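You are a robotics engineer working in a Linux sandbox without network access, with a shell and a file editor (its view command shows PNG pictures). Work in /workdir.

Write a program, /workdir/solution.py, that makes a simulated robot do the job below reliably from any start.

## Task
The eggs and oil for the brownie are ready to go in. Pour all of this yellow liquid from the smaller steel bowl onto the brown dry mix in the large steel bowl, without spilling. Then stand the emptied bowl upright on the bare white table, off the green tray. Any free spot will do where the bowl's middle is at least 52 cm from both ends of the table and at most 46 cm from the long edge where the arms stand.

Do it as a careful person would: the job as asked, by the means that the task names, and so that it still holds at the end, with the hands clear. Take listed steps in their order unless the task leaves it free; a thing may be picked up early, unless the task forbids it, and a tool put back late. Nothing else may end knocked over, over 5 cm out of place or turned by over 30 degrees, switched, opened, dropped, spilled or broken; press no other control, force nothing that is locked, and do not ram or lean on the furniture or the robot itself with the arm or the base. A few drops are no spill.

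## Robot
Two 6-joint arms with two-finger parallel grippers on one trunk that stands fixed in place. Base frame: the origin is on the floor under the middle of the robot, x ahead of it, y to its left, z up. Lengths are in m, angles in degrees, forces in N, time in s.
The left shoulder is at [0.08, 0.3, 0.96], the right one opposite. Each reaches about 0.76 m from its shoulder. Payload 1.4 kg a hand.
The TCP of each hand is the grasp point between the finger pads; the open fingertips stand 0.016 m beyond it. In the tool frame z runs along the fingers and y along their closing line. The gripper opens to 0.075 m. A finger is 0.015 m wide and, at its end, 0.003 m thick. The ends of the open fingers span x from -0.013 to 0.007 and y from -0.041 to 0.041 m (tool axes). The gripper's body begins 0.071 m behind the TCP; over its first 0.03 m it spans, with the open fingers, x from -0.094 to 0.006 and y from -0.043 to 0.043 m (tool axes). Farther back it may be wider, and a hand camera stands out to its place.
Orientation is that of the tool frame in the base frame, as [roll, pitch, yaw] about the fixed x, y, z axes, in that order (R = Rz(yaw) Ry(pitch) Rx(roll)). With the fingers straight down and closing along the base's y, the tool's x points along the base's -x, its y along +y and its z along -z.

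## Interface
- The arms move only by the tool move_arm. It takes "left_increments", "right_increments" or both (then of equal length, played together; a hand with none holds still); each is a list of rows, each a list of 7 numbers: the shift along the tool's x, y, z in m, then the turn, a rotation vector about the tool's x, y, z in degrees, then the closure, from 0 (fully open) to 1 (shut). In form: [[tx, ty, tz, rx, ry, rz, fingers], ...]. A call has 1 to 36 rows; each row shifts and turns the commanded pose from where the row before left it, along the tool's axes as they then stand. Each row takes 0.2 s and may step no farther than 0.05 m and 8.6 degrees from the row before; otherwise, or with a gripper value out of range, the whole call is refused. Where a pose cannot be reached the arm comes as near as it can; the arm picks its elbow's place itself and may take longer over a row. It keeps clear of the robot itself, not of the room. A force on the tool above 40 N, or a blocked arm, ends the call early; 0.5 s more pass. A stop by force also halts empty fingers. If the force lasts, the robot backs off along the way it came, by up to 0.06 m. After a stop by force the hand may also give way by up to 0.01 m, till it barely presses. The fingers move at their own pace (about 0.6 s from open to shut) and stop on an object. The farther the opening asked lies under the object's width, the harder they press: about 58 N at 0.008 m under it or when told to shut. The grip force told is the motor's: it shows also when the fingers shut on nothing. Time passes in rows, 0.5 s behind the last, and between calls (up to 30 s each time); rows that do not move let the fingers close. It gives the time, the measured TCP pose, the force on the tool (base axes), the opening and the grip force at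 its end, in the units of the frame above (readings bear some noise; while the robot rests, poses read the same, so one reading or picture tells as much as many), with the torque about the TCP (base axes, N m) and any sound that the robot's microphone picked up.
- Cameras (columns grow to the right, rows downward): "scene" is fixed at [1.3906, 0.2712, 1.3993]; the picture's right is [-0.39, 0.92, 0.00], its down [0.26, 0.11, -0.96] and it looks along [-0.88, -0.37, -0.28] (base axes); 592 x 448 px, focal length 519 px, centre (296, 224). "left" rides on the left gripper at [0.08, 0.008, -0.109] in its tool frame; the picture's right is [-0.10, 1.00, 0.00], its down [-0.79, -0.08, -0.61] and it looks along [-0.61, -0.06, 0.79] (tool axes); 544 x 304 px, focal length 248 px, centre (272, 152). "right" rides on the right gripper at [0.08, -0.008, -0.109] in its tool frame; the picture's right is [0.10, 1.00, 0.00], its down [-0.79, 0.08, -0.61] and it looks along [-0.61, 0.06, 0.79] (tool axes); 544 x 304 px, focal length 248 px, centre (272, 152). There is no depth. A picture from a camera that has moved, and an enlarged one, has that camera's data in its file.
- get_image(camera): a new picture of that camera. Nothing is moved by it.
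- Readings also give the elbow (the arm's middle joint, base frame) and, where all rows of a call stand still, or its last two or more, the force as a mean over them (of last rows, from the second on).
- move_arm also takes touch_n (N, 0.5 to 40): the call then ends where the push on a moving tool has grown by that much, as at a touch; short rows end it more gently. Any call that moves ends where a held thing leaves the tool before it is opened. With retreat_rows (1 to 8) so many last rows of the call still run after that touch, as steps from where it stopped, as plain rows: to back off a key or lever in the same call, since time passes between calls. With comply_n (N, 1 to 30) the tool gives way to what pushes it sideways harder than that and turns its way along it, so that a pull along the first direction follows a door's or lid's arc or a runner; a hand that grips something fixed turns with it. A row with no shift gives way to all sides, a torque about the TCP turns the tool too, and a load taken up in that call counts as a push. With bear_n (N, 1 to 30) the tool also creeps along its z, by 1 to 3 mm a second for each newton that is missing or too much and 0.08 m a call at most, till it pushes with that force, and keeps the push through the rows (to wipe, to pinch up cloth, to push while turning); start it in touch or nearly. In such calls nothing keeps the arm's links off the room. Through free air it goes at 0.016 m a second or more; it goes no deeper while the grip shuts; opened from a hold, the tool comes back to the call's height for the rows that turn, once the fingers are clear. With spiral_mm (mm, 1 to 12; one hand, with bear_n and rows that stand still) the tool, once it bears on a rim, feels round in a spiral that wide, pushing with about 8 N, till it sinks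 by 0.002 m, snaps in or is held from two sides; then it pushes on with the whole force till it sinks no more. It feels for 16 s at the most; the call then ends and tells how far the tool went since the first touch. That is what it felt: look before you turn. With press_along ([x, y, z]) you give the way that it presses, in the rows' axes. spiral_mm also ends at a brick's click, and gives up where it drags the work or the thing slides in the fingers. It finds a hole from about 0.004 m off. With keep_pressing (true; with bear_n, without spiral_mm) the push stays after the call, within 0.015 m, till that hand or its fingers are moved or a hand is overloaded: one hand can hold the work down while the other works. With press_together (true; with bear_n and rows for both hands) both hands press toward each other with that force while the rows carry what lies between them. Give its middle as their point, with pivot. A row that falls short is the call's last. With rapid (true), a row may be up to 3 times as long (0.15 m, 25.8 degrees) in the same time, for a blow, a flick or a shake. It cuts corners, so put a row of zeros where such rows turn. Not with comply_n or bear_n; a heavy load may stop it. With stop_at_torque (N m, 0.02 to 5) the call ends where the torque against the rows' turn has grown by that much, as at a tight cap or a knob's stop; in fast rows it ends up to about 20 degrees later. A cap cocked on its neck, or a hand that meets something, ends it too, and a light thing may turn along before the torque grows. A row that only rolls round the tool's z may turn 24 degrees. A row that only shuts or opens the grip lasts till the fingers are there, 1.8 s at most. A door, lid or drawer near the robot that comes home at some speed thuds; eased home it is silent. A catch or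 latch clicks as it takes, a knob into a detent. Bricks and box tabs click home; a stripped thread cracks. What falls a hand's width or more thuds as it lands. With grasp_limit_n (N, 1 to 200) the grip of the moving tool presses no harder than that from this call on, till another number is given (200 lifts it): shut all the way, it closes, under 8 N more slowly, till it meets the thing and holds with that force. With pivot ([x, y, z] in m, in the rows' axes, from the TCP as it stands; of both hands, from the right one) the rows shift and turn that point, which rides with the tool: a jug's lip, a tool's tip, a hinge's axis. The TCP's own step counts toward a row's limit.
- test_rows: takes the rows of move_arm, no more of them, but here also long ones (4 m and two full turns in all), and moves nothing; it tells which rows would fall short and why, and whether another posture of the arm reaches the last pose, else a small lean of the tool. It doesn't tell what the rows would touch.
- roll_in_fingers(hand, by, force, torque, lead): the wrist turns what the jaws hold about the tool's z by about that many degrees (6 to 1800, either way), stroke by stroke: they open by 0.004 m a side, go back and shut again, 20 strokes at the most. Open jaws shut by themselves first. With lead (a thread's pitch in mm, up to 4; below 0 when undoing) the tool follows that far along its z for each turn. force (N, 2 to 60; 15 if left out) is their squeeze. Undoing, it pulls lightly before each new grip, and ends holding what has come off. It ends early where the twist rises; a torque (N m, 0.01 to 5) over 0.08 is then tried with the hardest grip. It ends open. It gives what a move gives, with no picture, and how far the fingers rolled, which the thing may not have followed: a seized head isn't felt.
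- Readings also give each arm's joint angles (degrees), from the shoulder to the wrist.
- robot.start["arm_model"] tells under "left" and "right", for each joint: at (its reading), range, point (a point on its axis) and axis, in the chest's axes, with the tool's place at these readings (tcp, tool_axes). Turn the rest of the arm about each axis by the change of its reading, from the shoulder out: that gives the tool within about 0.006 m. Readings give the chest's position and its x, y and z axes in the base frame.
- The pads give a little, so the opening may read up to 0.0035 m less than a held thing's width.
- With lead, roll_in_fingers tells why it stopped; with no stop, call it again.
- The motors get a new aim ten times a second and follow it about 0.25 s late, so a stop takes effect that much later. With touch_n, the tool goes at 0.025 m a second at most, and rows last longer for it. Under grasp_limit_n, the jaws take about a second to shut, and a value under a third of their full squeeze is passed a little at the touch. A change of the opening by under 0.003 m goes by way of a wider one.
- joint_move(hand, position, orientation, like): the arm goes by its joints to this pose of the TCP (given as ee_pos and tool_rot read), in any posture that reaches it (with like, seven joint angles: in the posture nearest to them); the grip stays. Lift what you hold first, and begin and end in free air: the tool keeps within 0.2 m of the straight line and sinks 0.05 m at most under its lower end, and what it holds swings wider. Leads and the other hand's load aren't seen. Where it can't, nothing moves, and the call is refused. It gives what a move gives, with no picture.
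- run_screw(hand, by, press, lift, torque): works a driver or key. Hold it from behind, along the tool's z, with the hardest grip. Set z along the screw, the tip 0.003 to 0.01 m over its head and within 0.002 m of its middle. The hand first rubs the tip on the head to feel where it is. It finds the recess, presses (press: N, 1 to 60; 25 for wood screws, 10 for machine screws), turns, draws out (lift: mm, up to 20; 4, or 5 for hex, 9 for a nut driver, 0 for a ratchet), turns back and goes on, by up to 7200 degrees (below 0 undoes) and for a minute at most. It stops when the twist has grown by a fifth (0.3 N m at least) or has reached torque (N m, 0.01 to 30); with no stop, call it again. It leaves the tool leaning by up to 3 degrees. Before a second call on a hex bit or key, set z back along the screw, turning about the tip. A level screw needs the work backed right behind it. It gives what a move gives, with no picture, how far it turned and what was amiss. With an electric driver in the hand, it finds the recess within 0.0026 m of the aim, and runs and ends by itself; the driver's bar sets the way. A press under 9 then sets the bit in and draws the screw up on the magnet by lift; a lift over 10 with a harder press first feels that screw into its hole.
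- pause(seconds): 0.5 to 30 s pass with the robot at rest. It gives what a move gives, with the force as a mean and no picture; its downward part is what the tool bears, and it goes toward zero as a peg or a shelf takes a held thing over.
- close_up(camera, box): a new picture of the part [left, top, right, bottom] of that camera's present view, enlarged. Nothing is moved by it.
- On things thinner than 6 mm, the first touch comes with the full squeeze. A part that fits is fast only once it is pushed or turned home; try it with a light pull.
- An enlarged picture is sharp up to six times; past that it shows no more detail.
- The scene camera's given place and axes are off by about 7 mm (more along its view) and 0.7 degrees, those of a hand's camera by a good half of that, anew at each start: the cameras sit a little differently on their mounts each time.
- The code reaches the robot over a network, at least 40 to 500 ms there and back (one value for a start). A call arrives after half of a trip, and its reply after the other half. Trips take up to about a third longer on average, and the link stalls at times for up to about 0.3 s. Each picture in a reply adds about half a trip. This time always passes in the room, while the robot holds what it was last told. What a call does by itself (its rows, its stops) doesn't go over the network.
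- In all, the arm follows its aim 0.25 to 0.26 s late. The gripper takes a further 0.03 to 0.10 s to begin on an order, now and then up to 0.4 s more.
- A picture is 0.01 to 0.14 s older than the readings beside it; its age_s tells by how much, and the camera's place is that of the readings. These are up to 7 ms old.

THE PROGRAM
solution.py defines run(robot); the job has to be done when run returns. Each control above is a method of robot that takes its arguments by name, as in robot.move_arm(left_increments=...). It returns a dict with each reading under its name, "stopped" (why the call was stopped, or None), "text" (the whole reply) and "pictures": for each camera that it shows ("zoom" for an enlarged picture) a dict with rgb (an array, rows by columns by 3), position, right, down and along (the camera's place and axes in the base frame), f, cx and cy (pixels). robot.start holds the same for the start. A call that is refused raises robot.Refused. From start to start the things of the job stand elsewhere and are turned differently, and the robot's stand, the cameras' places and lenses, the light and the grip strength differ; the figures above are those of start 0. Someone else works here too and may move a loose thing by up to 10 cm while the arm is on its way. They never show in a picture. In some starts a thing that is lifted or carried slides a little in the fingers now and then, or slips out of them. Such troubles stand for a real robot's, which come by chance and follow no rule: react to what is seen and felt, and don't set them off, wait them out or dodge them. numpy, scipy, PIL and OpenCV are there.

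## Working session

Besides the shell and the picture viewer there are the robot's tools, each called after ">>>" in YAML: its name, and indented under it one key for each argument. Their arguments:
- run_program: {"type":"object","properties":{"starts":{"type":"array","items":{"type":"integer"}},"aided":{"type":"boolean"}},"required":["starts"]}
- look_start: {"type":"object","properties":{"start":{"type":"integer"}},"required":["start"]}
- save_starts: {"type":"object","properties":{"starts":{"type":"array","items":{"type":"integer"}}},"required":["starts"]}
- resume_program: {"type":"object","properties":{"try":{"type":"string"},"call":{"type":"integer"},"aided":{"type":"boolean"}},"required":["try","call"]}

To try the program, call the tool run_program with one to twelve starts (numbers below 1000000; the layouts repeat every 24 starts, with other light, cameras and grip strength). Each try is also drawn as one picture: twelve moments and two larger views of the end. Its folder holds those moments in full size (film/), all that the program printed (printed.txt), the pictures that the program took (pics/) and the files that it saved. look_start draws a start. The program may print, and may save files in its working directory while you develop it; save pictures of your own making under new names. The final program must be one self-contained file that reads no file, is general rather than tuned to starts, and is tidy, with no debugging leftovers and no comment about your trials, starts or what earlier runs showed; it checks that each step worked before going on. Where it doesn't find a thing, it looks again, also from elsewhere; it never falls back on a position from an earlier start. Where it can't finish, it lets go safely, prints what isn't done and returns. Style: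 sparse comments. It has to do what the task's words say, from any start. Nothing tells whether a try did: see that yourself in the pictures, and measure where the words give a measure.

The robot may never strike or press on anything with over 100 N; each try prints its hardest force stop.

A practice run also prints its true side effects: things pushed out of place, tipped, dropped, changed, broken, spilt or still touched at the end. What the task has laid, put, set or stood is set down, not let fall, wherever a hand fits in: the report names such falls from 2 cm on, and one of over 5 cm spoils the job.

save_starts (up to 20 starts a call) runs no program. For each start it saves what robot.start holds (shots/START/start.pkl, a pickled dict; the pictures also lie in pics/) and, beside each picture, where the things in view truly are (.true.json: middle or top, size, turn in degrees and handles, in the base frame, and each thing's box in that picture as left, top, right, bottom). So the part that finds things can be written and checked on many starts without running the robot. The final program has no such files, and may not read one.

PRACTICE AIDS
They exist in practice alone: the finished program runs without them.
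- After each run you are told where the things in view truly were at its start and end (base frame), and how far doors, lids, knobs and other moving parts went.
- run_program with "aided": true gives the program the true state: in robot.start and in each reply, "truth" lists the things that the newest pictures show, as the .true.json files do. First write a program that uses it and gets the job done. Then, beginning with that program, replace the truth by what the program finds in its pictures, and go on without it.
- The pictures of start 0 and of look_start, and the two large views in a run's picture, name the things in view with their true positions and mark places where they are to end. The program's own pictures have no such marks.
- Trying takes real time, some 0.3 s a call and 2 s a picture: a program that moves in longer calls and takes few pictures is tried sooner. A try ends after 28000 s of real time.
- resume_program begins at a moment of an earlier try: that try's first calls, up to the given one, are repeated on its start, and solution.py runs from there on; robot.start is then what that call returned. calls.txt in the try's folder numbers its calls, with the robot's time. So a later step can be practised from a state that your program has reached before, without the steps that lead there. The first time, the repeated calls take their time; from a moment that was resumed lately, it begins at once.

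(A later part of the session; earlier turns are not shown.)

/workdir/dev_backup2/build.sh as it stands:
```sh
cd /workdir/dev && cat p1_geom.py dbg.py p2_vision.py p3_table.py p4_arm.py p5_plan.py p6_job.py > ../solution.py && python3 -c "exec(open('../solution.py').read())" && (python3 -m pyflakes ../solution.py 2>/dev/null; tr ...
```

```bash
cd /workdir; sed -n 683,1209p solution.py
```

```text
SLANTS, TURNS = (42, 48, 54), np.arange(-180, 180, 10)
BACKED_OFF, INSPECT = shift(-0.092 * Z), spin(1, 26, -0.162 * Z)  # from the grasp, in the tool frame
POUR_ANGLES = np.linspace(22, 102, 9)
LIP_BACK, LIP_GAP = 0.03, 0.04
LEEWAY = np.array([0.04, 0.04, 0, 0, 0, 12])

# The bowl's x axis points to the grasp; lip is the bearing from there to where the liquid leaves.
# The tipping may begin nearer to the robot, by shortcut, to spare reach.
Pour = namedtuple("Pour", "lip heading swing shortcut")
Plan = namedtuple("Plan", "arm grasp pick pour spot")


def grasp_pose(slant):
    """The tool in the bowl's frame, pinching the wall under the flange and slanted along the rim."""
    wall, slant = spin(1, 30)[:3, :3], np.radians(slant)
    depth = 0.071 * np.cos(slant) - 0.011
    z, y = -wall[:, 2] * np.cos(slant) + Y * np.sin(slant), -np.sign(slant) * wall[:, 0]
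    return frame(np.c_[np.cross(y, z), y, z], SMALL.radius * X + depth * (0.36 * np.tan(slant) * Y - wall[:, 2]))


def pour_pose(large, pour, angle):
    """The small bowl tipped by angle, its lip near the large bowl's middle and all of it above that one's rim."""
    share = (angle - POUR_ANGLES[0]) / np.ptp(POUR_ANGLES)
    heading = pour.heading + share * pour.swing
    depth, radius = np.array(SMALL.profile).T
    a = np.radians(angle)[..., None]
    below = (depth * np.cos(a) - (radius[0] - radius) * np.sin(a)).max(-1)
    nearer = pour.shortcut * np.maximum(0, 1 - 1.3 * share)
    middle = large[:3, 3] + (below + LIP_GAP)[..., None] * Z - nearer[..., None] * X
    return spin(2, heading, middle) @ spin(1, angle, -LIP_BACK * X) @ spin(2, -pour.lip, -radius[0] * X)


def raised(T, large):
    """The small bowl upright above T, high enough to pass over the large one."""
    return shift((large[2, 3] + LIP_GAP + SMALL.height - T[..., 2, 3:]) * Z) @ upright(T)


def over(arm, T, large):
    """Like raised, but drawn in toward the arm."""
    return shift(0.04 * unit((arm.base - T[..., :3, 3]) * [1, 1, 0])) @ raised(T, large)


def bowl_gap(points, bowl, T, extra=0.0):
    offset = points - T[:3, 3]
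    return block_gap(norm(offset[..., :2]) - bowl.profile[0][1], offset @ T[:3, 2] - extra)


def spot_room(table, large, points):
    """How freely the small bowl stands at the points. If the large one was moved, the tray may have been too."""
    tray = on_grid(table.tray_room, points - (large - table.large)[:3, 3])
    return np.minimum.reduce([on_grid(table.room, points), tray, norm(points[..., :2] - large[:2, 3]) - 0.25])


def arm_gap(arm, q, table, large):
    centres, radii = arm.balls(q, AJAR)
    centres = centres + arm.drift
    return (np.minimum(table.gap(centres), bowl_gap(centres, LARGE, large, 0.01) - 0.02) - radii).min(-1)


def within_reach(arm, poses, hold):
    """The held bowl's poses, each moved on its level by as little as the arm's limits ask."""
    x = np.random.default_rng(0).uniform(-1, 1, (1500, 6)) * np.linspace(0, 1, 1500)[:, None]
    tries = nudge(poses[:, None], x * LEEWAY)
    cost = norm(x[:, [0, 1, 5]]) + np.maximum(0, 2 - arm.posture(tries @ hold)[1]) / 5
    return tries[np.arange(len(poses)), cost.argmin(1)]


class Planner:
    """For one arm and grasp, gives each part of the job as (strain, choice) with the least strain."""

    def __init__(self, arm, grasp, table, large):
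        self.arm, self.grasp, self.table, self.large = arm, grasp, table, large

    def strain(self, tools):
        """Grows as a series of tool poses nears the joints' limits or the things around."""
        q, room = self.arm.posture(tools)
        room = room.min(-1)
        ok = room > -6
        gap = np.minimum(arm_gap(self.arm, q[ok], self.table, self.large), self.arm.self_gap(q[ok]))
        cost = np.where(ok, np.exp(-room / 8) + np.maximum(0, 3 - room) / 4, np.inf)
        cost[ok] += np.where(gap > -0.015, 0.4 * np.exp(-gap / 0.01), np.inf).sum(-1)
        return cost

    def handling(self, T, *stances):
        return self.strain(np.stack([over(self.arm, T, self.large) @ self.grasp]
                                    + [T @ self.grasp @ S for S in (np.eye(4), BACKED_OFF, *stances)], 1))

    def pick(self, small, shunned):
        picks = small @ spin(2, TURNS)
        cost = self.handling(picks, INSPECT)
        cost += sum(np.exp(-(wrap(bearing(picks[:, :3, 0]) - a) / 15) ** 2) for a in shunned)
        return cost.min(), picks[cost.argmin()]

    def pour(self):
        lips = -np.sign(self.grasp[1, 2]) * np.arange(100, 161, 10)
        choices = np.stack(np.meshgrid(lips, TURNS, np.arange(-60, 61, 20), np.arange(4) * 0.025)).reshape(4, -1)
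        pours = Pour(*choices)
        cost = self.strain(pour_pose(self.large, Pour(*choices[..., None]), POUR_ANGLES[::2]) @ self.grasp)
        cost += abs(pours.swing) / 2000 + 40 * pours.shortcut ** 2
        return cost.min(), Pour(*choices[:, cost.argmin()])

    def spot(self):
        cells = GRID[::2, ::2].reshape(-1, 3)
        room = spot_room(self.table, self.large, cells)
        if room.max() <= 0:
            raise Unseen("no free spot was seen on the table")
        cells, room = cells[room > 0], room[room > 0]
        crowding = 2 * np.exp(-room / 0.012) + 0.3 * norm(cells - self.arm.base) ** 2
        best = np.argsort(crowding)[:800]
        spots = spin(2, TURNS, cells[best, None] + SMALL.height * Z).reshape(-1, 4, 4)
        cost = self.handling(spots) + np.repeat(crowding[best], len(TURNS))
        return cost.min(), spots[cost.argmin()]


def make_plan(arms, table, small, large, pouring, shunned):
    """The plan with the least strain. A lesser slant is preferred, since it grips deeper."""
    side = 1 if small[1, 3] < large[1, 3] else -1
    options = []
    for arm in arms:
        for slant in SLANTS:
            planner = Planner(arm, grasp_pose(side * slant), table, large)
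            costs, parts = zip(planner.pick(small, shunned), planner.pour() if pouring else (0, None), planner.spot())
            options.append((sum(costs) + 0.1 * slant, Plan(arm, planner.grasp, *parts)))
    total, plan = min(options, key=lambda option: option[0])
    if not np.isfinite(total):
        raise Upset("neither arm can reach through the whole job")
    return plan


# ---------------------------------------------------------------- the job

FULL_WEIGHT, EMPTY_WEIGHT = 5.7, 2.3
MOVED, SLID, NEAR, ARMS_APART = 0.012, 0.012, 0.06, 0.135
VANTAGES = np.array([[0, 0, 0.45], [0, 0.15, 0.5], [0, -0.15, 0.4], [0, 0, 0.55]])
SLIPPED = shift([0.02, 0, 0.036])  # from the grasp to a hold by the fingertips
ATTEMPTS, REGRASPS = 12, 4


def aloft(arm):
    """A gap function that keeps an arm on its own side, and high or behind the table."""
    def gap(q):
        centres, radii = arm.balls(q)
        x, y, z = np.moveaxis(centres, -1, 0)
        return (np.minimum(np.maximum(z - TABLE_Z - 0.23, 0.25 - x), arm.sign * y - 0.03) - radii).min(-1)
    return gap


def yellow_share(view, T):
    """The share of the small bowl's lower inside that shows yellow, or NaN if it can't be seen."""
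    points = np.vstack([k * r * circle(24) - d * Z for d, r in SMALL.profile[-2:] for k in (0.3, 0.6, 0.9)])
    eye = (inv(T) @ view.pose)[:3, 3]
    crossing = points + (eye - points) * (points[:, 2:] / (points[:, 2:] - eye[2]))
    rgb = sample(view.rgb, view.project(carry(T, points)))
    seen = (eye[2] > 0) & (norm(crossing) < SMALL.radius - 2 * SMALL.flange) & np.isfinite(rgb[:, 0])
    seen &= unmasked(carry(inv(view.pose) @ T, points), view) > 0
    return is_yellow(rgb[seen]).mean() if seen.sum() > 20 else np.nan


class Job:
    def __init__(self, robot):
        self.robot = robot
        self.arms = [Arm(robot, "right"), Arm(robot, "left")]
        self.arm, self.watcher = self.arms
        self.scene = self.eye = self.table = self.small = self.large = self.home = None
        self.grasp = self.hold = None  # the tool in the held bowl's frame, as meant and as seen
        self.poured = self.at_bowl = False
        self.shunned, self.regrasps, self.misses = [], 0, 0

    def bowls(self):
        return [(SMALL, self.small), (LARGE, self.large)]

    def weight(self):
        return EMPTY_WEIGHT if self.poured else FULL_WEIGHT

    def away(self):
        return unit((self.small - self.large)[:3, 3] * [1, 1, 0])

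    def zoom(self):
        uv = self.scene.project(np.vstack([ring(*item) for item in self.bowls()]))
        size = np.array(self.scene.rgb.shape[1::-1])
        low = np.clip(uv.min(0) - 35, 0, size - 100)
        high = np.clip(uv.max(0) + 35, low + 100, size)
        reply = self.robot.close_up(camera="scene", box=[*low.tolist(), *high.tolist()])
        return View(reply["pictures"]["zoom"], self.scene.pose)

    def rise(self):
        for arm in self.arms:
            lift = TABLE_Z + 0.12 - arm.command[2, 3]
            if lift > 0.02:
                arm.follow(arm.line(shift([-0.02, 0, lift]) @ arm.command))
            arm.closure = 1.0
            arm.follow([REST], 0.17)

    def find_bowls(self):
        """Finds both bowls in the scene camera and from both hands. Gives the hands' views."""
        def best(views, bowl):
            return max((seek([view], bowl, standing(bowl, (0.58, 0)), ANYWHERE) for view in views),
                       key=lambda found: found[1])

        views, found, vantage = [], False, VANTAGES[self.misses % len(VANTAGES)]
        for _ in range(3):
            if not found:
                self.scene = View(self.robot.get_image(camera="scene")["pictures"]["scene"])
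                (self.small, _), (self.large, sure) = (best([self.scene] + views, bowl) for bowl in (SMALL, LARGE))
            guess, rims = self.small, [(ring(*item), 1) for item in self.bowls()]
            views = []
            for arm in self.arms:
                outermost = max((arm.sign * points[:, 1]).max() for points, _ in rims)
                zone = np.array([0.47, arm.sign * min(outermost + 0.11, 0.42), TABLE_Z])
                groups = rims + [(np.r_[zone + 0.17 * circle(10), zone + 0.08 * circle(10)], 3)]
                gap = aloft(arm)
                arm.travel(arm.viewpoint(groups, zone + vantage * [1, arm.sign, 1], gap), gap)
                views.append(arm.look())
            if sure < 0.6:
                self.large = best(views, LARGE)[0]
            self.large = standing(LARGE, self.large[:2, 3])
            for view in views:
                aim(view, [(LARGE, self.large)])
            self.small = standing(SMALL, best(views, SMALL)[0][:2, 3])
            cameras = [(view, view.nominal, HAND_DOUBT) for view in views]
            cameras.append((self.zoom(), self.scene.nominal, SCENE_DOUBT))
            for view, _, doubt in cameras:
                aim(view, self.bowls(), 1.5 * doubt)
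            self.small, self.large = adjust(cameras, [(*item, STANDING_DOUBT) for item in self.bowls()])
            self.scene.pose = cameras[2][0].pose
            scores = np.array([[view.score(*item) for view, _, _ in cameras] for item in self.bowls()])
            found = np.median(scores, 1).min() > 0.45
            if found and norm((self.small - guess)[:3, 3]) < 0.08:
                return views
        raise Unseen("the two steel bowls weren't found")

    def sweep(self, arm, view):
        """Swings the arm outward about its base alone, so that the view's correction holds for the new views."""
        postures = arm.q + arm.sign * np.arange(0, 150, 5)[:, None] * np.eye(6)[0]
        end = np.array([[x, arm.sign * y, TABLE_Z] for x in np.arange(0.25, 1, 0.1) for y in (0.5, 0.7, 0.9, 1.1)])
        free = np.minimum.accumulate(arm.self_gap(postures)) > 0.015
        last = (free * arm.shown(postures, end)).argmax()
        views = []
        for q in postures[[last // 2, last]]:
            arm.follow([q], 0.17)
            views.append(arm.look())
            views[-1].pose = views[-1].nominal @ inv(view.nominal) @ view.pose
        return views

    def survey(self):
        self.eye = None
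        views = self.find_bowls()
        self.home = shift(0.005 * self.away()) @ self.small
        if self.placed():
            return
        for arm, view in zip(self.arms, views):
            arm.calibrate(view)
        views += [more for arm, view in zip(self.arms, views) for more in self.sweep(arm, view)]
        self.table = Table(views, self.bowls())

    def find_leaning(self):
        """Tells whether the small bowl has come to lean on something, and notes how."""
        views = self.watch()
        T, score = max((locate(views, SMALL, standing(SMALL, place[:2, 3]), FALLEN)
                        for place in (self.home, self.small)), key=lambda found: found[1])
        if score < 0.55 or tilt(T) < 5:
            return False
        self.small = T
        return True

    def route(self, plan):
        """The poses that the small bowl passes."""
        stops = [plan.pick, raised(plan.pick, self.large), over(plan.arm, plan.spot, self.large), plan.spot]
        if plan.pour:
            tipped = pour_pose(self.large, plan.pour, POUR_ANGLES)
            stops[2:2] = tipped[[0, 4, 8, 0]]
        return np.concatenate([stops[:1]] + [glide(A, B, 4) for A, B in zip(stops, stops[1:])])

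    def post_watcher(self, plan):
        """Sets the free hand where it sees the work and is out of its way."""
        arm, watcher = self.arm, self.watcher
        route = self.route(plan)
        tools = np.concatenate([route @ plan.grasp, route[[0, -1]] @ plan.grasp @ INSPECT])
        swept = cKDTree(np.vstack([*arm.balls(arm.posture(tools)[0])[0], *carry(route, 0.07 * circle(8))]))

        def gap(q):
            centres, radii = watcher.balls(q)
            return np.minimum(aloft(watcher)(q), (swept.query(centres)[0] - radii).min(-1) - ARMS_APART)

        groups = [(ring(LARGE, self.large), 2), (ring(SMALL, plan.pick), 2), (ring(SMALL, plan.spot), 2),
                  (ring(SMALL, route[::2]).reshape(-1, 3), 3)]
        near = (self.large[:3, 3] + plan.pick[:3, 3]) / 2 + 0.45 * Z
        watcher.travel(watcher.viewpoint(groups, near, gap), aloft(watcher))
        view = watcher.look()
        aim(view, self.bowls())
        adjust([(view, view.nominal, HAND_DOUBT)], [(*item, KNOWN_DOUBT) for item in self.bowls()])
        self.eye = view.pose
        if min(view.score(*item) for item in self.bowls()) < 0.3:
            raise Upset("a bowl is no longer where it stood")

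    def watch(self):
        return [self.watcher.look(self.eye), self.zoom()]

    def confirm(self):
        """Checks that both bowls still stand where they were found."""
        views, found, moved = self.watch(), [], 0.0
        for bowl, T in self.bowls():
            new, score = locate(views, bowl, T, NEARBY)
            if score < 0.3:
                raise Upset("a bowl is no longer where it stood")
            found.append(frame(T[:3, :3], new[:3, 3]))
            moved = max(moved, norm((new - T)[:3, 3]))
        if moved > MOVED:
            self.small, self.large = found
            raise Upset("a bowl was moved")

    def gap(self, q):
        """The room round the empty working hand."""
        (centres, radii), (others, other_radii) = self.arm.balls(q, AJAR), self.watcher.balls(self.watcher.q)
        apart = np.minimum((norm(centres[..., None, :] - others) - other_radii).min(-1) - 0.02,
                           bowl_gap(centres + self.arm.drift, SMALL, self.small))
        return np.minimum(arm_gap(self.arm, q, self.table, self.large), (apart - radii).min(-1))

    def approach(self, plan):
        arm, target = self.arm, plan.pick @ plan.grasp
        self.small, self.home = plan.pick, frame(upright(plan.pick)[:3, :3], self.home[:3, 3])
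        arm.closure = AJAR
        arm.travel(arm.posture(target @ INSPECT)[0], self.gap)
        view = arm.look()
        self.confirm()
        aim(view, self.bowls())
        adjust([(view, view.nominal, HAND_DOUBT)], [(SMALL, self.small, KNOWN_DOUBT / 3),
                                                     (LARGE, self.large, 3 * KNOWN_DOUBT)])
        if view.score(SMALL, self.small) < 0.35:
            self.shunned.append(bearing(plan.pick[:3, 0]))
            raise Upset("the hand doesn't see the rim")
        arm.calibrate(view)
        self.at_bowl = True
        arm.follow(arm.line(target @ BACKED_OFF), 0.08)
        self.confirm()
        self.shunned.append(bearing(plan.pick[:3, 0]))
        arm.follow(arm.line(target), 0.05, trim=arm.retrim())
        arm.settle()
        self.confirm()

    def bring(self, poses, speed, weight=None):
        """Carries the held bowl through the poses."""
        poses = within_reach(self.arm, poses, self.hold)
        path, room = self.arm.posture(poses @ self.hold)
        if room.min() < -12:
            raise Upset("the way is out of reach")
        self.arm.follow(path, speed, weight, np.zeros(6))
        self.small = poses[-1]

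    def gauge(self, views=None):
        """Measures how the bowl hangs in the fingers, if a camera sees into it. Gives its pose."""
        views = views or self.watch()
        tool = self.arm.truly(self.arm.measured())
        T = tool @ inv(self.hold)
        if max(unit((inv(T) @ view.pose)[:3, 3])[2] for view in views) > 0.3:
            T, score = locate(views, SMALL, T, IN_HAND)
            hold = inv(T) @ tool
            hold = spin(2, bearing(self.hold[:3, 3]) - bearing(hold[:3, 3])) @ hold
            if score > 0.55 and segment_distance(hold[:3, 3], self.grasp[:3, 3], (SLIPPED @ self.grasp)[:3, 3]) < 0.024:
                self.hold = hold
        return tool @ inv(self.hold)

    def check_hold(self, views=None):
        self.gauge(views)
        slid = (self.hold - self.grasp)[2, 3] > SLID or tilt(self.hold @ inv(self.grasp)) > 12
        if slid and self.regrasps < REGRASPS:
            self.regrasps += 1
            raise Upset("the bowl has slid in the fingers")

    def lift(self, plan):
        arm = self.arm
        arm.grip(1.0, 6)
        if not 0.009 < arm.reading("width") < 0.018:
            raise Upset("the fingers missed the rim")
        self.shunned.pop()
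        self.grasp = self.hold = plan.grasp
        T = self.gauge()
        self.grasp = self.hold
        arm.held_width, arm.load_at = arm.reading("width"), (inv(plan.grasp) @ [0, 0, -0.06, 1])[:3]
        heights = np.array([[0.018], [0.036], [0.056], [0.078]])
        stages = shift(heights * Z + 0.014 * self.away()) @ glide(plan.pick, upright(plan.pick), len(heights))
        self.bring(glide(T, shift(0.002 * Z) @ T, 1), 0.04, 0.6 * self.weight())
        for stage in stages:
            self.bring(glide(self.small, stage, 3), 0.04, np.full(3, self.weight()))
            if (arm.measured() - arm.tool())[2, 3] > 0.016:
                raise Slip("the hand no longer bears the bowl")
            self.check_hold()
        self.bring(glide(self.small, raised(self.small, self.large)), 0.07)

    def track_large(self):
        views = self.watch()
        self.check_hold(views)
        T, score = locate(views, LARGE, self.large, NEARBY)
        if score < 0.3:
            raise Upset("the large bowl is no longer where it stood")
        if norm((T - self.large)[:2, 3]) > MOVED:
            self.large = standing(LARGE, T[:2, 3])

    def pour(self, pour):
        def tip(angles, speed):
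            weights = np.minimum(np.interp(angles, [40, 80], [FULL_WEIGHT, EMPTY_WEIGHT]), self.arm.load)
            self.bring(pour_pose(self.large, pour, angles), speed, weights)

        self.track_large()
        self.bring(glide(self.small, pour_pose(self.large, pour, POUR_ANGLES)[0]), 0.06)
        self.track_large()
        for _ in range(3):
            tip(POUR_ANGLES[:3], 0.04)
            self.gauge()
            tip(POUR_ANGLES[3:6], 0.03)
            self.gauge()
            tip(POUR_ANGLES[6:], 0.05)
            for _ in range(4):
                self.arm.grip(1.0, 8)
            tip(POUR_ANGLES[::-1], 0.14)
            views = self.watch()
            T = self.gauge(views)
            if not any(yellow_share(view, T) > 0.25 for view in views):
                self.poured = True
                return
        raise Trouble("liquid stays in the small bowl")

    def hover(self, spot):
        offset = (self.small - spot)[:3, 3]
        if norm(offset[:2]) > NEAR:
            self.bring(glide(self.small, over(self.arm, spot, self.large)), 0.14 if self.poured else 0.07)
            self.gauge()
        if norm(offset) > 0.07:
            self.bring(glide(self.small, shift(0.05 * Z) @ spot), 0.07)
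            self.gauge()

    def set_down(self, spot):
        for _ in range(3):
            self.bring(glide(self.small, shift(0.004 * Z) @ spot), 0.04)
            self.bring(glide(self.small, shift(-0.004 * Z) @ spot), 0.03, 0.0)
            T = self.gauge()
            if T[2, 3] < spot[2, 3] + 0.012 and tilt(T) < 7:
                self.small, self.hold = spot, None
                return
        raise Upset("the bowl doesn't come to stand")

    def let_go(self):
        arm = self.arm
        self.hold, self.at_bowl, arm.held_width = None, False, 0.0
        arm.grip(AJAR, 5)
        here = arm.truly(arm.tool())
        back = here @ BACKED_OFF
        up = shift(0.06 * Z + 0.03 * unit(arm.base - back[:3, 3])) @ back
        arm.follow(arm.posture(np.r_[glide(here, back), glide(back, up)])[0], 0.08, 0.0, np.zeros(6))

    def withdraw(self):
        """Stands a bowl that is still held at its home, and takes the hand away."""
        arm = self.arm
        if self.hold is not None and arm.held_width:
            self.gauge()
            self.small = arm.truly(arm.tool()) @ inv(self.hold)
            if norm((self.small - self.home)[:2, 3]) > NEAR:
                self.bring(glide(self.small, raised(self.small, self.large)), 0.06, arm.load or self.weight())
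            self.hover(self.home)
            with suppress(Upset):
                self.set_down(self.home)
        if self.at_bowl:
            self.let_go()
        if arm.closure == AJAR:
            arm.travel(REST, self.gap)
            arm.closure = 1.0

    def note_slip(self):
        """Fingers that shut on the flange alone lever the bowl over, so near the table they must open at once."""
        tool = self.arm.truly(self.arm.measured())
        self.small = standing(SMALL, (tool @ inv(self.grasp))[:2, 3])
        self.hold = None if self.arm.held_width < 0.008 and tool[2, 3] < TABLE_Z + 0.21 else SLIPPED @ self.grasp
        if not self.poured:
            print("Some liquid may have been spilt.")

    def placed(self):
        return self.poured and tilt(self.small) < 5 and spot_room(self.table, self.large, self.small[:3, 3]) > -0.012

    def attempt(self):
        if self.eye is None or not self.find_leaning():
            self.survey()
        if self.placed():
            return
        plan = make_plan(self.arms, self.table, self.small, self.large, not self.poured, self.shunned)
        self.arm, self.watcher = sorted(self.arms, key=lambda arm: arm is not plan.arm)
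        self.post_watcher(plan)
        self.approach(plan)
        self.lift(plan)
        if plan.pour:
            self.pour(plan.pour)
        free = spot_room(self.table, self.large, plan.spot[:3, 3]) > 0
        self.home = plan.spot if free else Planner(self.arm, self.hold, self.table, self.large).spot()[1]
        self.hover(self.home)
        self.set_down(self.home)
        self.withdraw()
        self.small, score = locate(self.watch(), SMALL, self.home, IN_HAND)
        if score < 0.4 or not self.placed():
            raise Upset("the bowl isn't seen standing on the free spot")

    def work(self):
        """Gives None when the job is done, else what kept it from being done."""
        for _ in range(ATTEMPTS):
            try:
                if self.scene is None:
                    self.rise()
                self.withdraw()
                return self.attempt()
            except Trouble as trouble:
                last = trouble
            if not isinstance(last, Upset):
                break
            print(f"Taking the job up anew: {last}.")
            self.misses += isinstance(last, Unseen)
            if isinstance(last, Slip):
                self.note_slip()
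        for _ in range(3):
            with suppress(Trouble):
                self.withdraw()
        return last


def run(robot):
    job = Job(robot)
    trouble = job.work()
    if trouble:
        undone = "the emptied bowl isn't stood on the table" if job.poured else "the liquid isn't poured"
        print(f"Not done: {undone}, because {trouble}.")
```

```bash
cd /workdir; sed -n 76,312p solution.py; cat dev/dbg.py; grep -n "DBG" dev/p*.py | cut -c1-220
```

```text
def spin(axis, degrees, p=(0, 0, 0)):
    a = np.radians(degrees)
    R = np.zeros(np.shape(a) + (3, 3))
    i, j = (axis + 1) % 3, (axis + 2) % 3
    R[..., axis, axis] = 1
    R[..., i, i] = R[..., j, j] = np.cos(a)
    R[..., j, i], R[..., i, j] = np.sin(a), -np.sin(a)
    return frame(R, p)


def step(x):
    """The frame of a shift and a rotation vector in degrees."""
    x = np.asarray(x, float)
    return frame(Rotation.from_rotvec(x[..., 3:], degrees=True).as_matrix(), x[..., :3])


def between(A, B):
    D = inv(A) @ B
    return np.concatenate([D[..., :3, 3], Rotation.from_matrix(D[..., :3, :3]).as_rotvec(degrees=True)], -1)


def glide(A, B, n=8):
    return A @ step(np.linspace(0, 1, n + 1)[1:, None] * between(A, B))


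def nudge(T, x):
    """T shifted along, and turned on the spot about, the base's axes."""
    S = step(x)
    return frame(S[..., :3, :3] @ T[..., :3, :3], T[..., :3, 3] + S[..., :3, 3])


def carry(T, points):
    return points @ np.swapaxes(T[..., :3, :3], -1, -2) + T[..., None, :3, 3]


def circle(n):
    a = np.arange(n) * 2 * np.pi / n
    return np.stack([np.cos(a), np.sin(a), 0 * a], -1)


def tilt(T):
    return np.degrees(np.arccos(np.clip(T[..., 2, 2], -1, 1)))


def bearing(v):
    return np.degrees(np.arctan2(v[..., 1], v[..., 0]))


def upright(T):
    return spin(2, bearing(T[..., :3, 0] + np.cross(T[..., :3, 1], Z)), T[..., :3, 3])


def wrap(degrees):
    return (degrees + 180) % 360 - 180


def segment_distance(p, a, b):
    u = np.clip(np.sum((p - a) * (b - a), -1) / np.sum((b - a) ** 2, -1), 0, 1)
    return norm(p - a - u[..., None] * (b - a))


# ---------------------------------------------------------------- rims in pictures

class View:
    """A picture with the camera's pose as read (nominal) and as corrected (pose)."""

    def __init__(self, picture, pose=None):
        self.rgb = np.asarray(picture["rgb"], np.float32)
        self.f, self.centre = picture["f"], np.array([picture["cx"], picture["cy"]]) - 0.5
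        axes = np.stack([picture[k] for k in ("right", "down", "along")], 1)
        self.nominal = frame(Rotation.from_matrix(axes).as_matrix(), picture["position"])
        self.pose = self.nominal if pose is None else pose
        # Bare steel is bright in blue, where the tray, the mix and the liquid are dark.
        self.blue = np.log(cv2.GaussianBlur(self.rgb[..., 2], (0, 0), max(0.6, self.f / 1500)) + 30)

    def pixels(self, local):
        return local[..., :2] * (self.f / np.maximum(local[..., 2:], 1e-3)) + self.centre

    def project(self, points):
        return self.pixels(carry(inv(self.pose), points))

    def score(self, bowl, T):
        return rim_score(self, inv(self.pose) @ T, bowl)


def sample(image, uv):
    """Values at the pixels uv, NaN outside of the image."""
    flat = np.clip(uv, -10, 1e4).astype(np.float32).reshape(-1, 2)
    padded = np.resize(flat, (len(flat) // 1024 + 1, 1024, 2))
    out = cv2.remap(image, padded, None, cv2.INTER_LINEAR, borderValue=(np.nan,) * 4)
    return out.reshape((-1,) + image.shape[2:])[:len(flat)].reshape(uv.shape[:-1] + image.shape[2:])


def unmasked(local, view):
    """How far points in a hand camera's frame lie inside its picture and beside the shut fingers."""
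    u, v = (local[..., k] / np.maximum(local[..., 2], 1e-3) for k in (0, 1))
    limit = view.centre / view.f
    past = np.minimum(0.85 * (abs(u) - 0.6 * (v + 0.21)), 0.36 - v)
    return np.minimum.reduce([limit[0] - abs(u), limit[1] - abs(v), np.maximum(past, abs(u) - 0.62)])


def band(local, bowl, n):
    """The flange of a bowl posed in the camera's frame: its middle line, outward direction and half width."""
    radial = circle(n) @ np.swapaxes(local[..., :3, :3], -1, -2)
    axis, middle = local[..., None, :3, 2], local[..., None, :3, 3]
    points = middle + bowl.radius * radial
    r, z = np.sum(points * radial, -1, keepdims=True), np.sum(points * axis, -1, keepdims=True)
    length = np.hypot(r, z)
    out_r, out_z = abs(z) / length, -np.sign(z) * r / length
    return points, out_r * radial + out_z * axis, np.hypot(bowl.flange * out_r, FLANGE_HALF_HEIGHT * out_z)


def rim_score(view, local, bowl, n=40):
    """From 0 to 1: how much of the flange shows as a bright ring round a darker inside."""
    points, out, half = band(local, bowl, n)
    reach = out * (half + 0.003 + points[..., 2:] / view.f)
    inner, on, outer = (sample(view.blue, view.pixels(points + k * reach)) for k in (-1, 0, 1))
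    score = 0.6 * np.clip((on - inner) / 0.35, -0.5, 1) + 0.4 * np.clip((on - outer) / 0.25, -0.1, 1)
    return np.nan_to_num(score).mean(-1)


def search(score, seeds, spread):
    """Climbs from the best of the seeds to the top of score."""
    rng = np.random.default_rng(0)
    values = np.concatenate([score(part) for part in np.array_split(seeds, 1 + len(seeds) // 2000)])
    for k in range(9):
        best = np.argsort(-values)[:max(12, 100 >> k // 2)]
        seeds, values = seeds[best], values[best]
        a, b, c = seeds[rng.integers(len(seeds), size=(3, 700))]
        new = a + (b - c) * rng.uniform(0, 1, (700, 1)) ** 2 + rng.normal(size=a.shape) * spread * 0.7 ** k
        seeds, values = np.r_[seeds, new], np.r_[values, score(new)]
    return seeds[values.argmax()], values.max()


def rim_rays(view, local, bowl, reach):
    """Sight lines through the middle of the flange, sought within reach of where it is expected."""
    n, pitch = 96, 0.0004
    points, out, half = band(local, bowl, n)
    offsets = np.arange(-reach, reach + pitch / 2, pitch)
    blur = np.maximum(0.001, 0.8 * points[:, 2:] / view.f)

    def at(extra):
        return sample(view.blue, view.pixels(points[:, None] + out[:, None] * (offsets + extra)[..., None]))

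    rise, fall = at(blur - half) - at(-blur - half), at(half - blur) - at(half + blur)
    response = np.nan_to_num(np.sqrt(np.maximum(rise, 0) + 0.02) * np.sqrt(np.maximum(fall, -0.3 * fall) + 0.02))
    best = response.argmax(1)
    strength = response[np.arange(n), best]
    index = np.flatnonzero((strength > 0.06) & (best > 0) & (best < len(offsets) - 1))
    rays = unit(points + out * offsets[best, None])
    return index, rays[index], np.minimum(1, strength[index] / 0.2), n


def rim_misfit(local, bowl, found):
    index, rays, _, n = found
    points, out, _ = band(local, bowl, n)
    return np.sum(rays * out[index], -1) * norm(points[index])


def standing(bowl, xy):
    return shift([xy[0], xy[1], TABLE_Z + TRAY_FLOOR + bowl.height])


def ring(bowl, T, n=10):
    return carry(T, bowl.profile[0][1] * circle(n))


def seek(views, bowl, T, span):
    """The pose within span of T where the bowl's rim matches the views best, and its score."""
    def score(x):
        poses, out = nudge(T, x), abs(x) / span
        return (np.mean([rim_score(view, inv(view.pose) @ poses, bowl) for view in views], 0)
                - 0.01 * np.sum(out ** 2, -1) - np.maximum(0, out.max(-1) - 1))

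    seeds = np.random.default_rng(0).uniform(-span, span, (int(8000 + 3e5 * span[0] * span[1]), 6))
    x, value = search(score, np.vstack([seeds, 0 * span]), np.minimum(span / 4, [0.003] * 3 + [1] * 3))
    return nudge(T, x), value


def aim(view, bowls, doubt=HAND_DOUBT):
    """Turns a camera's pose till the rims of the given (bowl, pose) pairs match."""
    def score(x):
        to_camera = inv(nudge(view.nominal, x))
        prior = np.sum((x / doubt) ** 2, -1)
        return np.mean([rim_score(view, to_camera @ T, bowl) for bowl, T in bowls], 0) - 0.004 * prior

    x, _ = search(score, np.random.default_rng(0).normal(size=(16000, 6)) * doubt * 1.2, 0.25 * doubt)
    view.pose = nudge(view.nominal, x)


def adjust(views, bowls):
    """Fits cameras, as (view, prior pose, doubt), and bowls, as (bowl, pose, doubt), to the rims seen.

    Corrects the views and gives the bowls' poses.
    """
    priors = np.array([item[1] for item in views + bowls])
    doubts = np.array([item[2] for item in views + bowls])
    x = np.zeros(doubts.shape)
    for k, (view, prior, doubt) in enumerate(views):
        d = between(prior, view.pose)
        x[k] = np.r_[prior[:3, :3] @ d[:3], prior[:3, :3] @ d[3:]] / doubt
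    poses = nudge(priors, x * doubts)
    for reach in (0.006, 0.004, 0.0025):
        seen = []
        for i, (view, _, _) in enumerate(views):
            for j, (bowl, _, _) in enumerate(bowls, len(views)):
                local = inv(poses[i]) @ poses[j]
                if reach > 0.005 or rim_score(view, local, bowl) > 0.25:
                    seen.append((i, j, bowl, rim_rays(view, local, bowl, reach)))

        def misfit(flat):
            T = nudge(priors, flat.reshape(-1, 6) * doubts)
            parts = [found[2] * np.arctan(rim_misfit(inv(T[i]) @ T[j], bowl, found) / 0.001)
                     for i, j, bowl, found in seen]
            return np.concatenate(parts + [flat])

        x = least_squares(misfit, x.ravel(), max_nfev=25).x.reshape(-1, 6)
        poses = nudge(priors, x * doubts)
    for (view, _, _), T in zip(views, poses):
        view.pose = T
    return list(poses[len(views):])


def locate(views, bowl, T, span):
    """Like seek, with a fine fit. The views stay as they are."""
    T, _ = seek(views, bowl, T, span)
    views = [copy(view) for view in views]
    T, = adjust([(view, view.pose, KNOWN_DOUBT) for view in views], [(bowl, T, span / 3)])
    return T, np.mean([view.score(bowl, T) for view in views])


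# ---------------------------------------------------------------- the table

CELL, PACE = 0.004, 0.015
GRID = np.stack(np.meshgrid(np.arange(0.15, 1.25, CELL), np.arange(-1.3, 1.3, CELL), [TABLE_Z],
                            indexing="ij"), -1)[:, :, 0]
import pickle, time
np.set_printoptions(precision=3, suppress=True, linewidth=200)
class DBG:
    log = []
    truth = {}
    n = 0
    w0 = time.time()
    dry = False
    off = np.zeros(3)
    t0 = time.process_time()
    @staticmethod
    def wrap(robot):
        class W:
            start = robot.start; Refused = robot.Refused
            def __getattr__(self, k):
                def f(**kw):
                    r = getattr(robot, k)(**kw); DBG.n += 1; DBG.note(r); return r
                return f
        DBG.keep('start', start=robot.start); DBG.note(robot.start)
        return W()
    @staticmethod
    def note(r):
        for x in r.get('truth', []):
            o = DBG.truth.get(x['name'])
            if o and 'centre' in x and 'ring' not in x['name'] and x['name'] not in ('lid', 'fork', 'spoon') and not (x['name'].startswith('small') and DBG.holding) and norm(np.array(o['centre']) - x['centre']) > 0.004:
                print('  !! moved', DBG.n, x['name'], o['centre'], x['centre'], x.get('yaw'), x.get('tilt'))
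            DBG.truth[x['name']] = x
            if x['name'] == 'cake tin': DBG.table = np.array(x['centre'][:2]) + [.105, .535]
    holding = False
    @staticmethod
    def say(*a):
        print(*[round(float(x), 3) if isinstance(x, (float, np.floating)) else x for x in a])
    @staticmethod
    def keep(kind, **kw):
        DBG.log.append(dict(kind=kind, n=DBG.n, **kw))
    @staticmethod
    def pack(v):
        return dict(rgb=v.rgb.astype('u1'), f=v.f, centre=v.centre, nominal=v.nominal, pose=v.pose)
    @staticmethod
    def survey(job, views):
        DBG.keep('survey', views=[DBG.pack(v) for v in views], small=job.small, large=job.large, scene=DBG.pack(job.scene))
        if 'large mixing bowl' in DBG.truth:
            DBG.off[:2] = (job.large[:2, 3] - DBG.truth['large mixing bowl']['centre'][:2] + job.small[:2, 3] - DBG.truth['small mixing bowl']['centre'][:2]) / 2
    @staticmethod
    def err(bowl, T):
        t = DBG.truth.get('small mixing bowl' if bowl is SMALL else 'large mixing bowl')
        if not t: return ''
        return 'TRUE-this %s tilt %.0f/%.0f' % (((t['centre'] + DBG.off - (T @ [0, 0, -.044 if bowl is SMALL else -.056, 1])[:3]) * 1000).round(), t['tilt'], tilt(T))
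    @staticmethod
    def held(job, least):
        print('      held', DBG.err(SMALL, job.small), 'room', job.arm.solve(job.arm.command)[1].round(), least.round())
    @staticmethod
    def draw(tag, views, bowls):
        DBG.keep('draw', tag=tag, views=[DBG.pack(v) for v in views], bowls=[(b is SMALL, T) for b, T in bowls], truth=dict(DBG.truth))
    @staticmethod
    def fit(job, tag, bowl, T, old, score, views):
        print('    ', DBG.n, tag, 'S' if bowl is SMALL else 'L', 'd', ((T - old)[:3, 3] * 1000).round(), tilt(inv(old) @ T).round(1), 'sc %.2f' % score, np.array([v.score(bowl, T) for v in views]).round(2), DBG.err(bowl, T))
        if bowl is SMALL: DBG.draw(tag, views, [(bowl, T), (LARGE, job.large)])
    @staticmethod
    def move(arm, n):
        r = arm.reply; M = arm.measured(); D = arm.tool()
        DBG.holding = 0.003 < arm.reading('width') < 0.03
        DBG.keep('move', side=arm.side, q=arm.q.copy(), cmd=arm.command, meas=M, load=arm.load, load_at=arm.load_at, trim=arm.trim.copy(), reply={k: v for k, v in r.items() if k != 'pictures'})
        ex = [l for l in r['text'].split('\n') if not l.startswith(('left_', 'right_', 'chest', 'clock')) and 'joints allow' not in l]
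        if arm.reading('width') > 0.001 or ex or r['stopped'] or arm.load:
            print('  ', DBG.n, arm.side[0], n, 't', r['clock'], '(%d)' % (time.time() - DBG.w0), 'e', ((M - D)[:3, 3] * 1000).round(), 'lag', arm.lag().round(1), 'ld %.1f/%d' % (arm.load, 1000 * norm((M - arm.command)[:3, 3])),
              'w', arm.reading('width'), round(arm.reading('finger_force')), r['stopped'] or '', ex or '')
    @staticmethod
    def own(job):
        DBG.keep('own', rgb=np.asarray(job.robot.close_up(camera=job.arm.side, box=[170, 100, 370, 300])['pictures']['zoom']['rgb'], 'u1'), t=job.arm.reply['clock'])
    @staticmethod
    def guard(f):
        def g():
            try: return f()
            except Exception:
                import traceback; print(traceback.format_exc()); return 'CRASH'
        return g
    @staticmethod
    def save():
        pickle.dump(DBG.log, open('log.pkl', 'wb'))
        print('cpu', round(time.process_time() - DBG.t0))
        print(' ' * 2500)
dev/p3_table.py:103:        DBG.say("table", offsets[j], i - 5, edges.max(), "middle", middles[ends.argmax()], ends.max(), ends[abs(middles - middles[ends.argmax()]) > 0.05].max())  # DBG
dev/p4_arm.py:173:        DBG.move(self, len(rows))  # DBG
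dev/p4_arm.py:183:            DBG.say("FAULT", fault, harmless)  # DBG
dev/p4_arm.py:208:        DBG.move(self, 0)  # DBG
dev/p4_arm.py:226:        DBG.say("travel", self.side, clear[best].min(), clear[best, [0, -1]], bows[best, 0].round())  # DBG
dev/p4_arm.py:253:        DBG.say("viewpoint", self.side, best[:3], _, posture(best)[0].round())  # DBG
dev/p5_plan.py:126:            DBG.say("option", arm.side, slant, np.array(costs), bearing(parts[0][:3, 0]).round(), np.array(parts[1] or 0), parts[2][:2, 3], bearing(parts[2][:3, 0]).round(), spot_room(table, large, par
dev/p6_job.py:76:            DBG.say("scene", self.small[:3, 3], _, self.large[:3, 3], sure)  # DBG
dev/p6_job.py:99:            DBG.say("found", self.small[:3, 3], self.large[:3, 3], scores.ravel())  # DBG
dev/p6_job.py:127:        DBG.survey(self, views)  # DBG
dev/p6_job.py:135:        DBG.fit(self, "leaning", SMALL, T, self.home, score, views)  # DBG
dev/p6_job.py:168:        DBG.say("watcher", *[view.score(*item) for item in self.bowls()], np.array([watcher.shown(watcher.q, g) for g, _ in groups]))  # DBG
dev/p6_job.py:180:            DBG.fit(self, "refresh", bowl, new, T, score, views)  # DBG
dev/p6_job.py:206:        DBG.draw("inspect", [view], self.bowls())  # DBG
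dev/p6_job.py:211:        DBG.say("inspect", arm.drift, between(np.eye(4), arm.skew)[3:].round(1), *[view.score(*item) for item in self.bowls()])  # DBG
dev/p6_job.py:228:        DBG.held(self, room.min())  # DBG
dev/p6_job.py:237:            DBG.fit(self, "gauge", SMALL, T, tool @ inv(self.hold), score, views)  # DBG
dev/p6_job.py:242:        DBG.say("      hold", self.hold[:3, 3], self.hold[2, :3], "yellow", *[yellow_share(v, T) for v in views])  # DBG
dev/p6_job.py:276:        DBG.fit(self, "track", LARGE, T, self.large, score, views)  # DBG
dev/p6_job.py:290:        if DBG.dry: return  # DBG
dev/p6_job.py:381:        DBG.say("placed", self.small[:3, 3], tilt(self.small), score, spot_room(self.table, self.large, self.small[:3, 3]))  # DBG
dev/p6_job.py:382:        if DBG.dry: return  # DBG
dev/p6_job.py:409:    robot = DBG.wrap(robot)  # DBG
dev/p6_job.py:411:    job.work = DBG.guard(job.work)  # DBG
dev/p6_job.py:416:    DBG.save()  # DBG
```

```bash
cd /workdir; cat dev/common.py; cat runs/024_start24007/pics/060_zoom.json; echo; cat runs/024_start24007/pics/059_right.json; cd runs/024_start24007/pics; python3 - <<'E'
import cv2,numpy as np
rows=[]
for a,b in (('056_right','057_zoom'),('059_right','060_zoom'),('063_right','064_zoom')):
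    A=cv2.imread(a+'.png');B=cv2.imread(b+'.png')
    A=cv2.resize(A,(816,456),interpolation=cv2.INTER_CUBIC);B=cv2.resize(B,(600,456))
    rows.append(np.hstack([A,B]))
cv2.imwrite('/tmp/z.png',np.vstack(rows))
E
```

```text
import json,pickle,numpy as np,cv2
from PIL import Image
def load(s):
    d=pickle.load(open(f'/workdir/shots/{s}/start.pkl','rb'))
    T={}
    for c in ['left','right','scene']:
        for x in json.load(open(f'/workdir/shots/{s}/pics/000_{c}.true.json'))['things']: T[x['name']]=x
    return d,T
def loadpic(f):
    p={k:(np.array(v) if isinstance(v,list) else v) for k,v in json.load(open(f.replace('.png','.json'))).items()}
    p['rgb']=np.array(Image.open(f).convert('RGB'))
    return p
def proj(p,X):
    d=np.asarray(X,float)-p['position']
    z=d@p['along']
    return np.stack([p['cx']+p['f']*(d@p['right'])/z,p['cy']+p['f']*(d@p['down'])/z],-1),z
def table(T):
    c=T['cake tin']['centre']; return np.array([c[0]+0.105,c[1]+0.535])
def mont(ims,n,out):
    w=max(i.shape[1] for i in ims);h=max(i.shape[0] for i in ims)
    W=np.zeros((h*((len(ims)+n-1)//n),w*n,3),np.uint8)
    for k,i in enumerate(ims):
        if i.ndim==2: i=np.dstack([i]*3)
        W[(k//n)*h:(k//n)*h+i.shape[0],(k%n)*w:(k%n)*w+i.shape[1]]=i
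    Image.fromarray(W).save(out)
{"position": [1.4799, 0.0712, 1.4604], "right": [-0.0528, 0.9986, 0.0], "down": [0.3917, 0.0207, -0.9198], "along": [-0.9186, -0.0485, -0.3923], "f": 953.5, "cx": 208.9, "cy": 194.9, "age_s": 0.111}
{"position": [0.1933, -0.2717, 1.4416], "right": [0.1436, -0.7489, -0.6469], "down": [-0.9461, 0.0879, -0.3117], "along": [0.2903, 0.6568, -0.6959], "f": 248.0, "cx": 272.0, "cy": 152.0, "age_s": 0.102}
```

View /tmp/z.png

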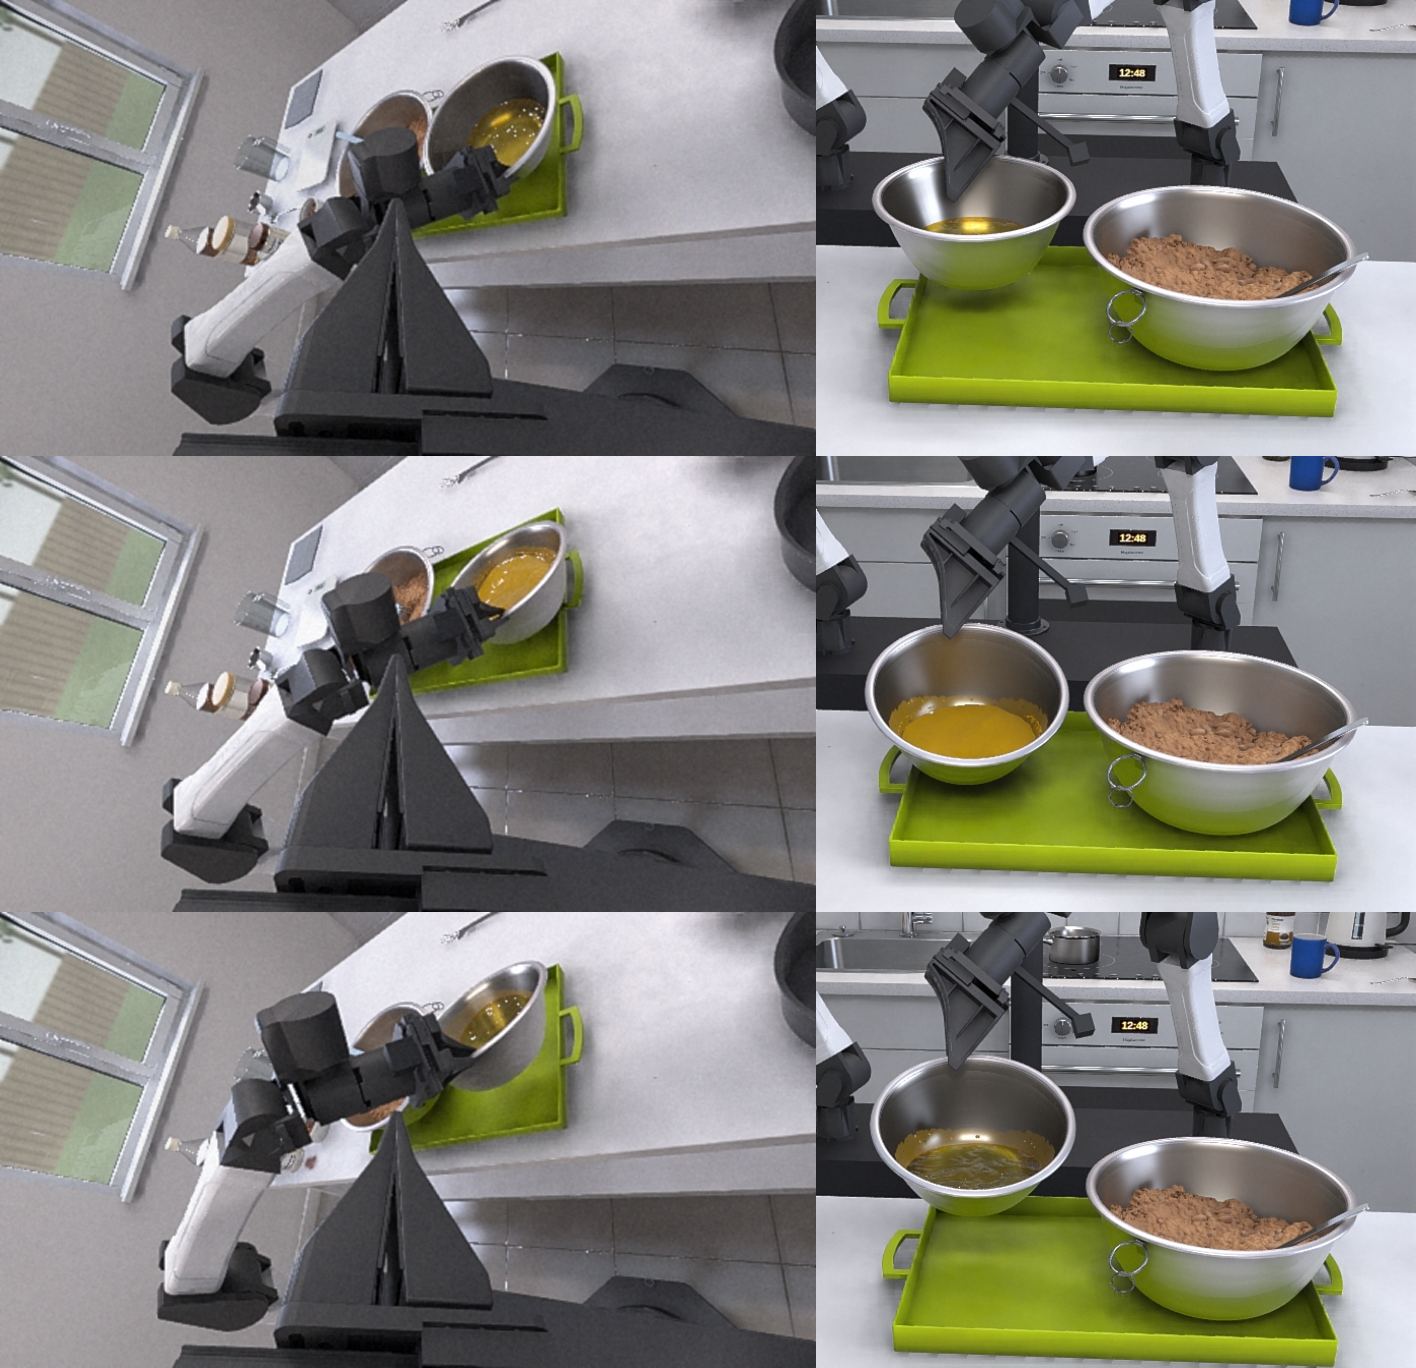

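```bash
cd /workdir/dev; mkdir -p keep022; cp p?_*.py keep022/; bash build.sh; wc -l ../solution.py; cat mkresume.py | head -40; cat show.py; cat mock.py | head -60
```

```text
1316 ../solution.py
# usage: mkresume.py RUN CALL body.py  -> ../solution.py with the job's state at that call embedded
from lib import *
import base64
name,log,T=next(logs(sys.argv[1]));n=int(sys.argv[2])
st={}
for e in log:
    if e['n']<=n:
        if e['kind']=='move': st[e['side']]={k:e[k] for k in('q','cmd','load','load_at','trim')};st['side']=e['side']
        if e['kind']=='survey': st['scene']=e['scene']['pose'];st['small']=e['small'];st['large']=e['large']
        if e['kind']=='draw' and e['tag']=='inspect': st['insp']=(e['views'][0]['nominal'],e['views'][0]['pose']);st['home']=e['bowls'][0][1]
        if e['kind']=='draw' and e['tag']=='refresh': st['eye']=e['views'][0]['pose']
S=dict(log[0]['start']);S.pop('truth',0);S['pictures']={k:dict(v,rgb=np.zeros((2,2,3),'u1')) for k,v in S['pictures'].items()};st['start']=S
src=''.join(open(f).read() for f in 'p1_geom.py dbg.py p2_vision.py p3_table.py p4_arm.py p5_plan.py p6_job.py'.split())
src+='''
import base64
ST=pickle.loads(base64.b64decode(%r))
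def run(robot):
    robot=DBG.wrap(robot);now=robot.start;robot.start=ST['start'];DBG.log[0]['start']=ST['start']
    job=Job(robot)
    for a in job.arms:
        s=ST[a.side];a.q,a.command,a.load,a.load_at,a.trim=s['q'],s['cmd'],s['load'],s['load_at'],s['trim'];a.closure=1.0;a.reply=now
    job.arm,job.watcher=sorted(job.arms,key=lambda a:a.side!=ST['side'])
    job.scene=View(dict(ST['start']['pictures']['scene'],rgb=np.zeros((448,592,3))),ST['scene']);job.eye=ST['eye'];job.large=ST['large'];job.small=job.home=ST['home']
    v=copy(job.scene);v.nominal,v.pose=ST['insp'];job.arm.calibrate(v)
    DBG.guard(lambda:body(robot,job,job.arm))();DBG.save()
'''%base64.b64encode(pickle.dumps(st))+open(sys.argv[3]).read()
open('../solution.py','w').write(src)
from lib import *
# show.py run ncols n[:k] ...
for name,log,T in logs(sys.argv[1]):
    ims=[]
    for a in sys.argv[3:]:
        n,*k=a.split(':')
        for e in log:
            if e['kind']=='draw' and e['n']==int(n):
                for j,d in enumerate(e['views']):
                    if k and j!=int(k[0]): continue
                    im=drawn(mk(d),[(SMALL if s else LARGE,P) for s,P in e['bowls']])
                    ims.append(cv2.resize(im,None,fx=304/im.shape[0],fy=304/im.shape[0],interpolation=cv2.INTER_AREA))
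    mont(ims,int(sys.argv[2]),'/tmp/a.png')
# offline smoke test of ../solution.py with stubbed vision
import sys,t8,numpy as np
from common import *
def trial(s,events):
    G={};exec(open('/workdir/solution.py').read(),G)
    st,T=load(s);tb=t8.true_table(T);tb.__class__=G['Table']
    true={G['SMALL']:G['standing'](G['SMALL'],T['small mixing bowl']['centre']),G['LARGE']:G['standing'](G['LARGE'],T['large mixing bowl']['centre'])}
    G['Table']=lambda *a:tb;G['aim']=lambda *a:1;G['adjust']=lambda v,b:[x[1] for x in b];G['seek']=lambda v,b,T,s:(true[b],.9)
    G['locate']=lambda v,b,T,s:(T,.8);G['View'].score=lambda *a:.8;G['yellow_share']=lambda *a:0.
    if 'DBG' in G:
        for k in 'say move held fit save draw'.split(): setattr(G['DBG'],k,lambda *a:None)
    jobs=[];J=G['Job'];i0=J.__init__
    def init(self,r): i0(self,r);jobs.append(self)
    J.__init__=init
    class Rb:
        start=st;n=0;held=0;w=.0104
        class Refused(Exception): pass
        def rep(s,stop=None):
            r=dict(st,stopped=stop,text='');j=jobs[0]
            for a in j.arms:
                M=a.tool();r[a.side+'_ee_pos']=M[:3,3];r[a.side+'_tool_rot']=G['Rotation'].from_matrix(M[:3,:3]).as_euler('xyz',degrees=True)
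                r[a.side+'_width']=s.w if a is j.arm and j.at_bowl and a.closure==1 else .075*(1-a.closure)
            if not j.at_bowl: s.w=.0104
            return r
        def move_arm(s,**k):
            rows=np.array(list(k.values())[0]);assert len(rows)<=36 and np.isfinite(rows).all();s.n+=1;stop=None
            if jobs[0].arm.held_width:
                s.held+=1;e=events.get(s.held)
                if isinstance(e,float): s.w=e;stop='left the tool' if e==0 else None
                else: stop=e
            return s.rep(stop)
        def pause(s,**k): return s.rep()
        joint_move=pause
        def get_image(s,camera): return st
        def close_up(s,camera,box): return dict(pictures=dict(zoom=st['pictures']['scene']))
    r=Rb();G['run'](r);print('layout',s,events,'moves',r.n,'held',r.held,jobs[0].poured,jobs[0].small[:3,3])
trial(0,{});trial(17,{3:.003,12:0.});trial(16,{9:'blocked',14:'force 45',55:.003})
```

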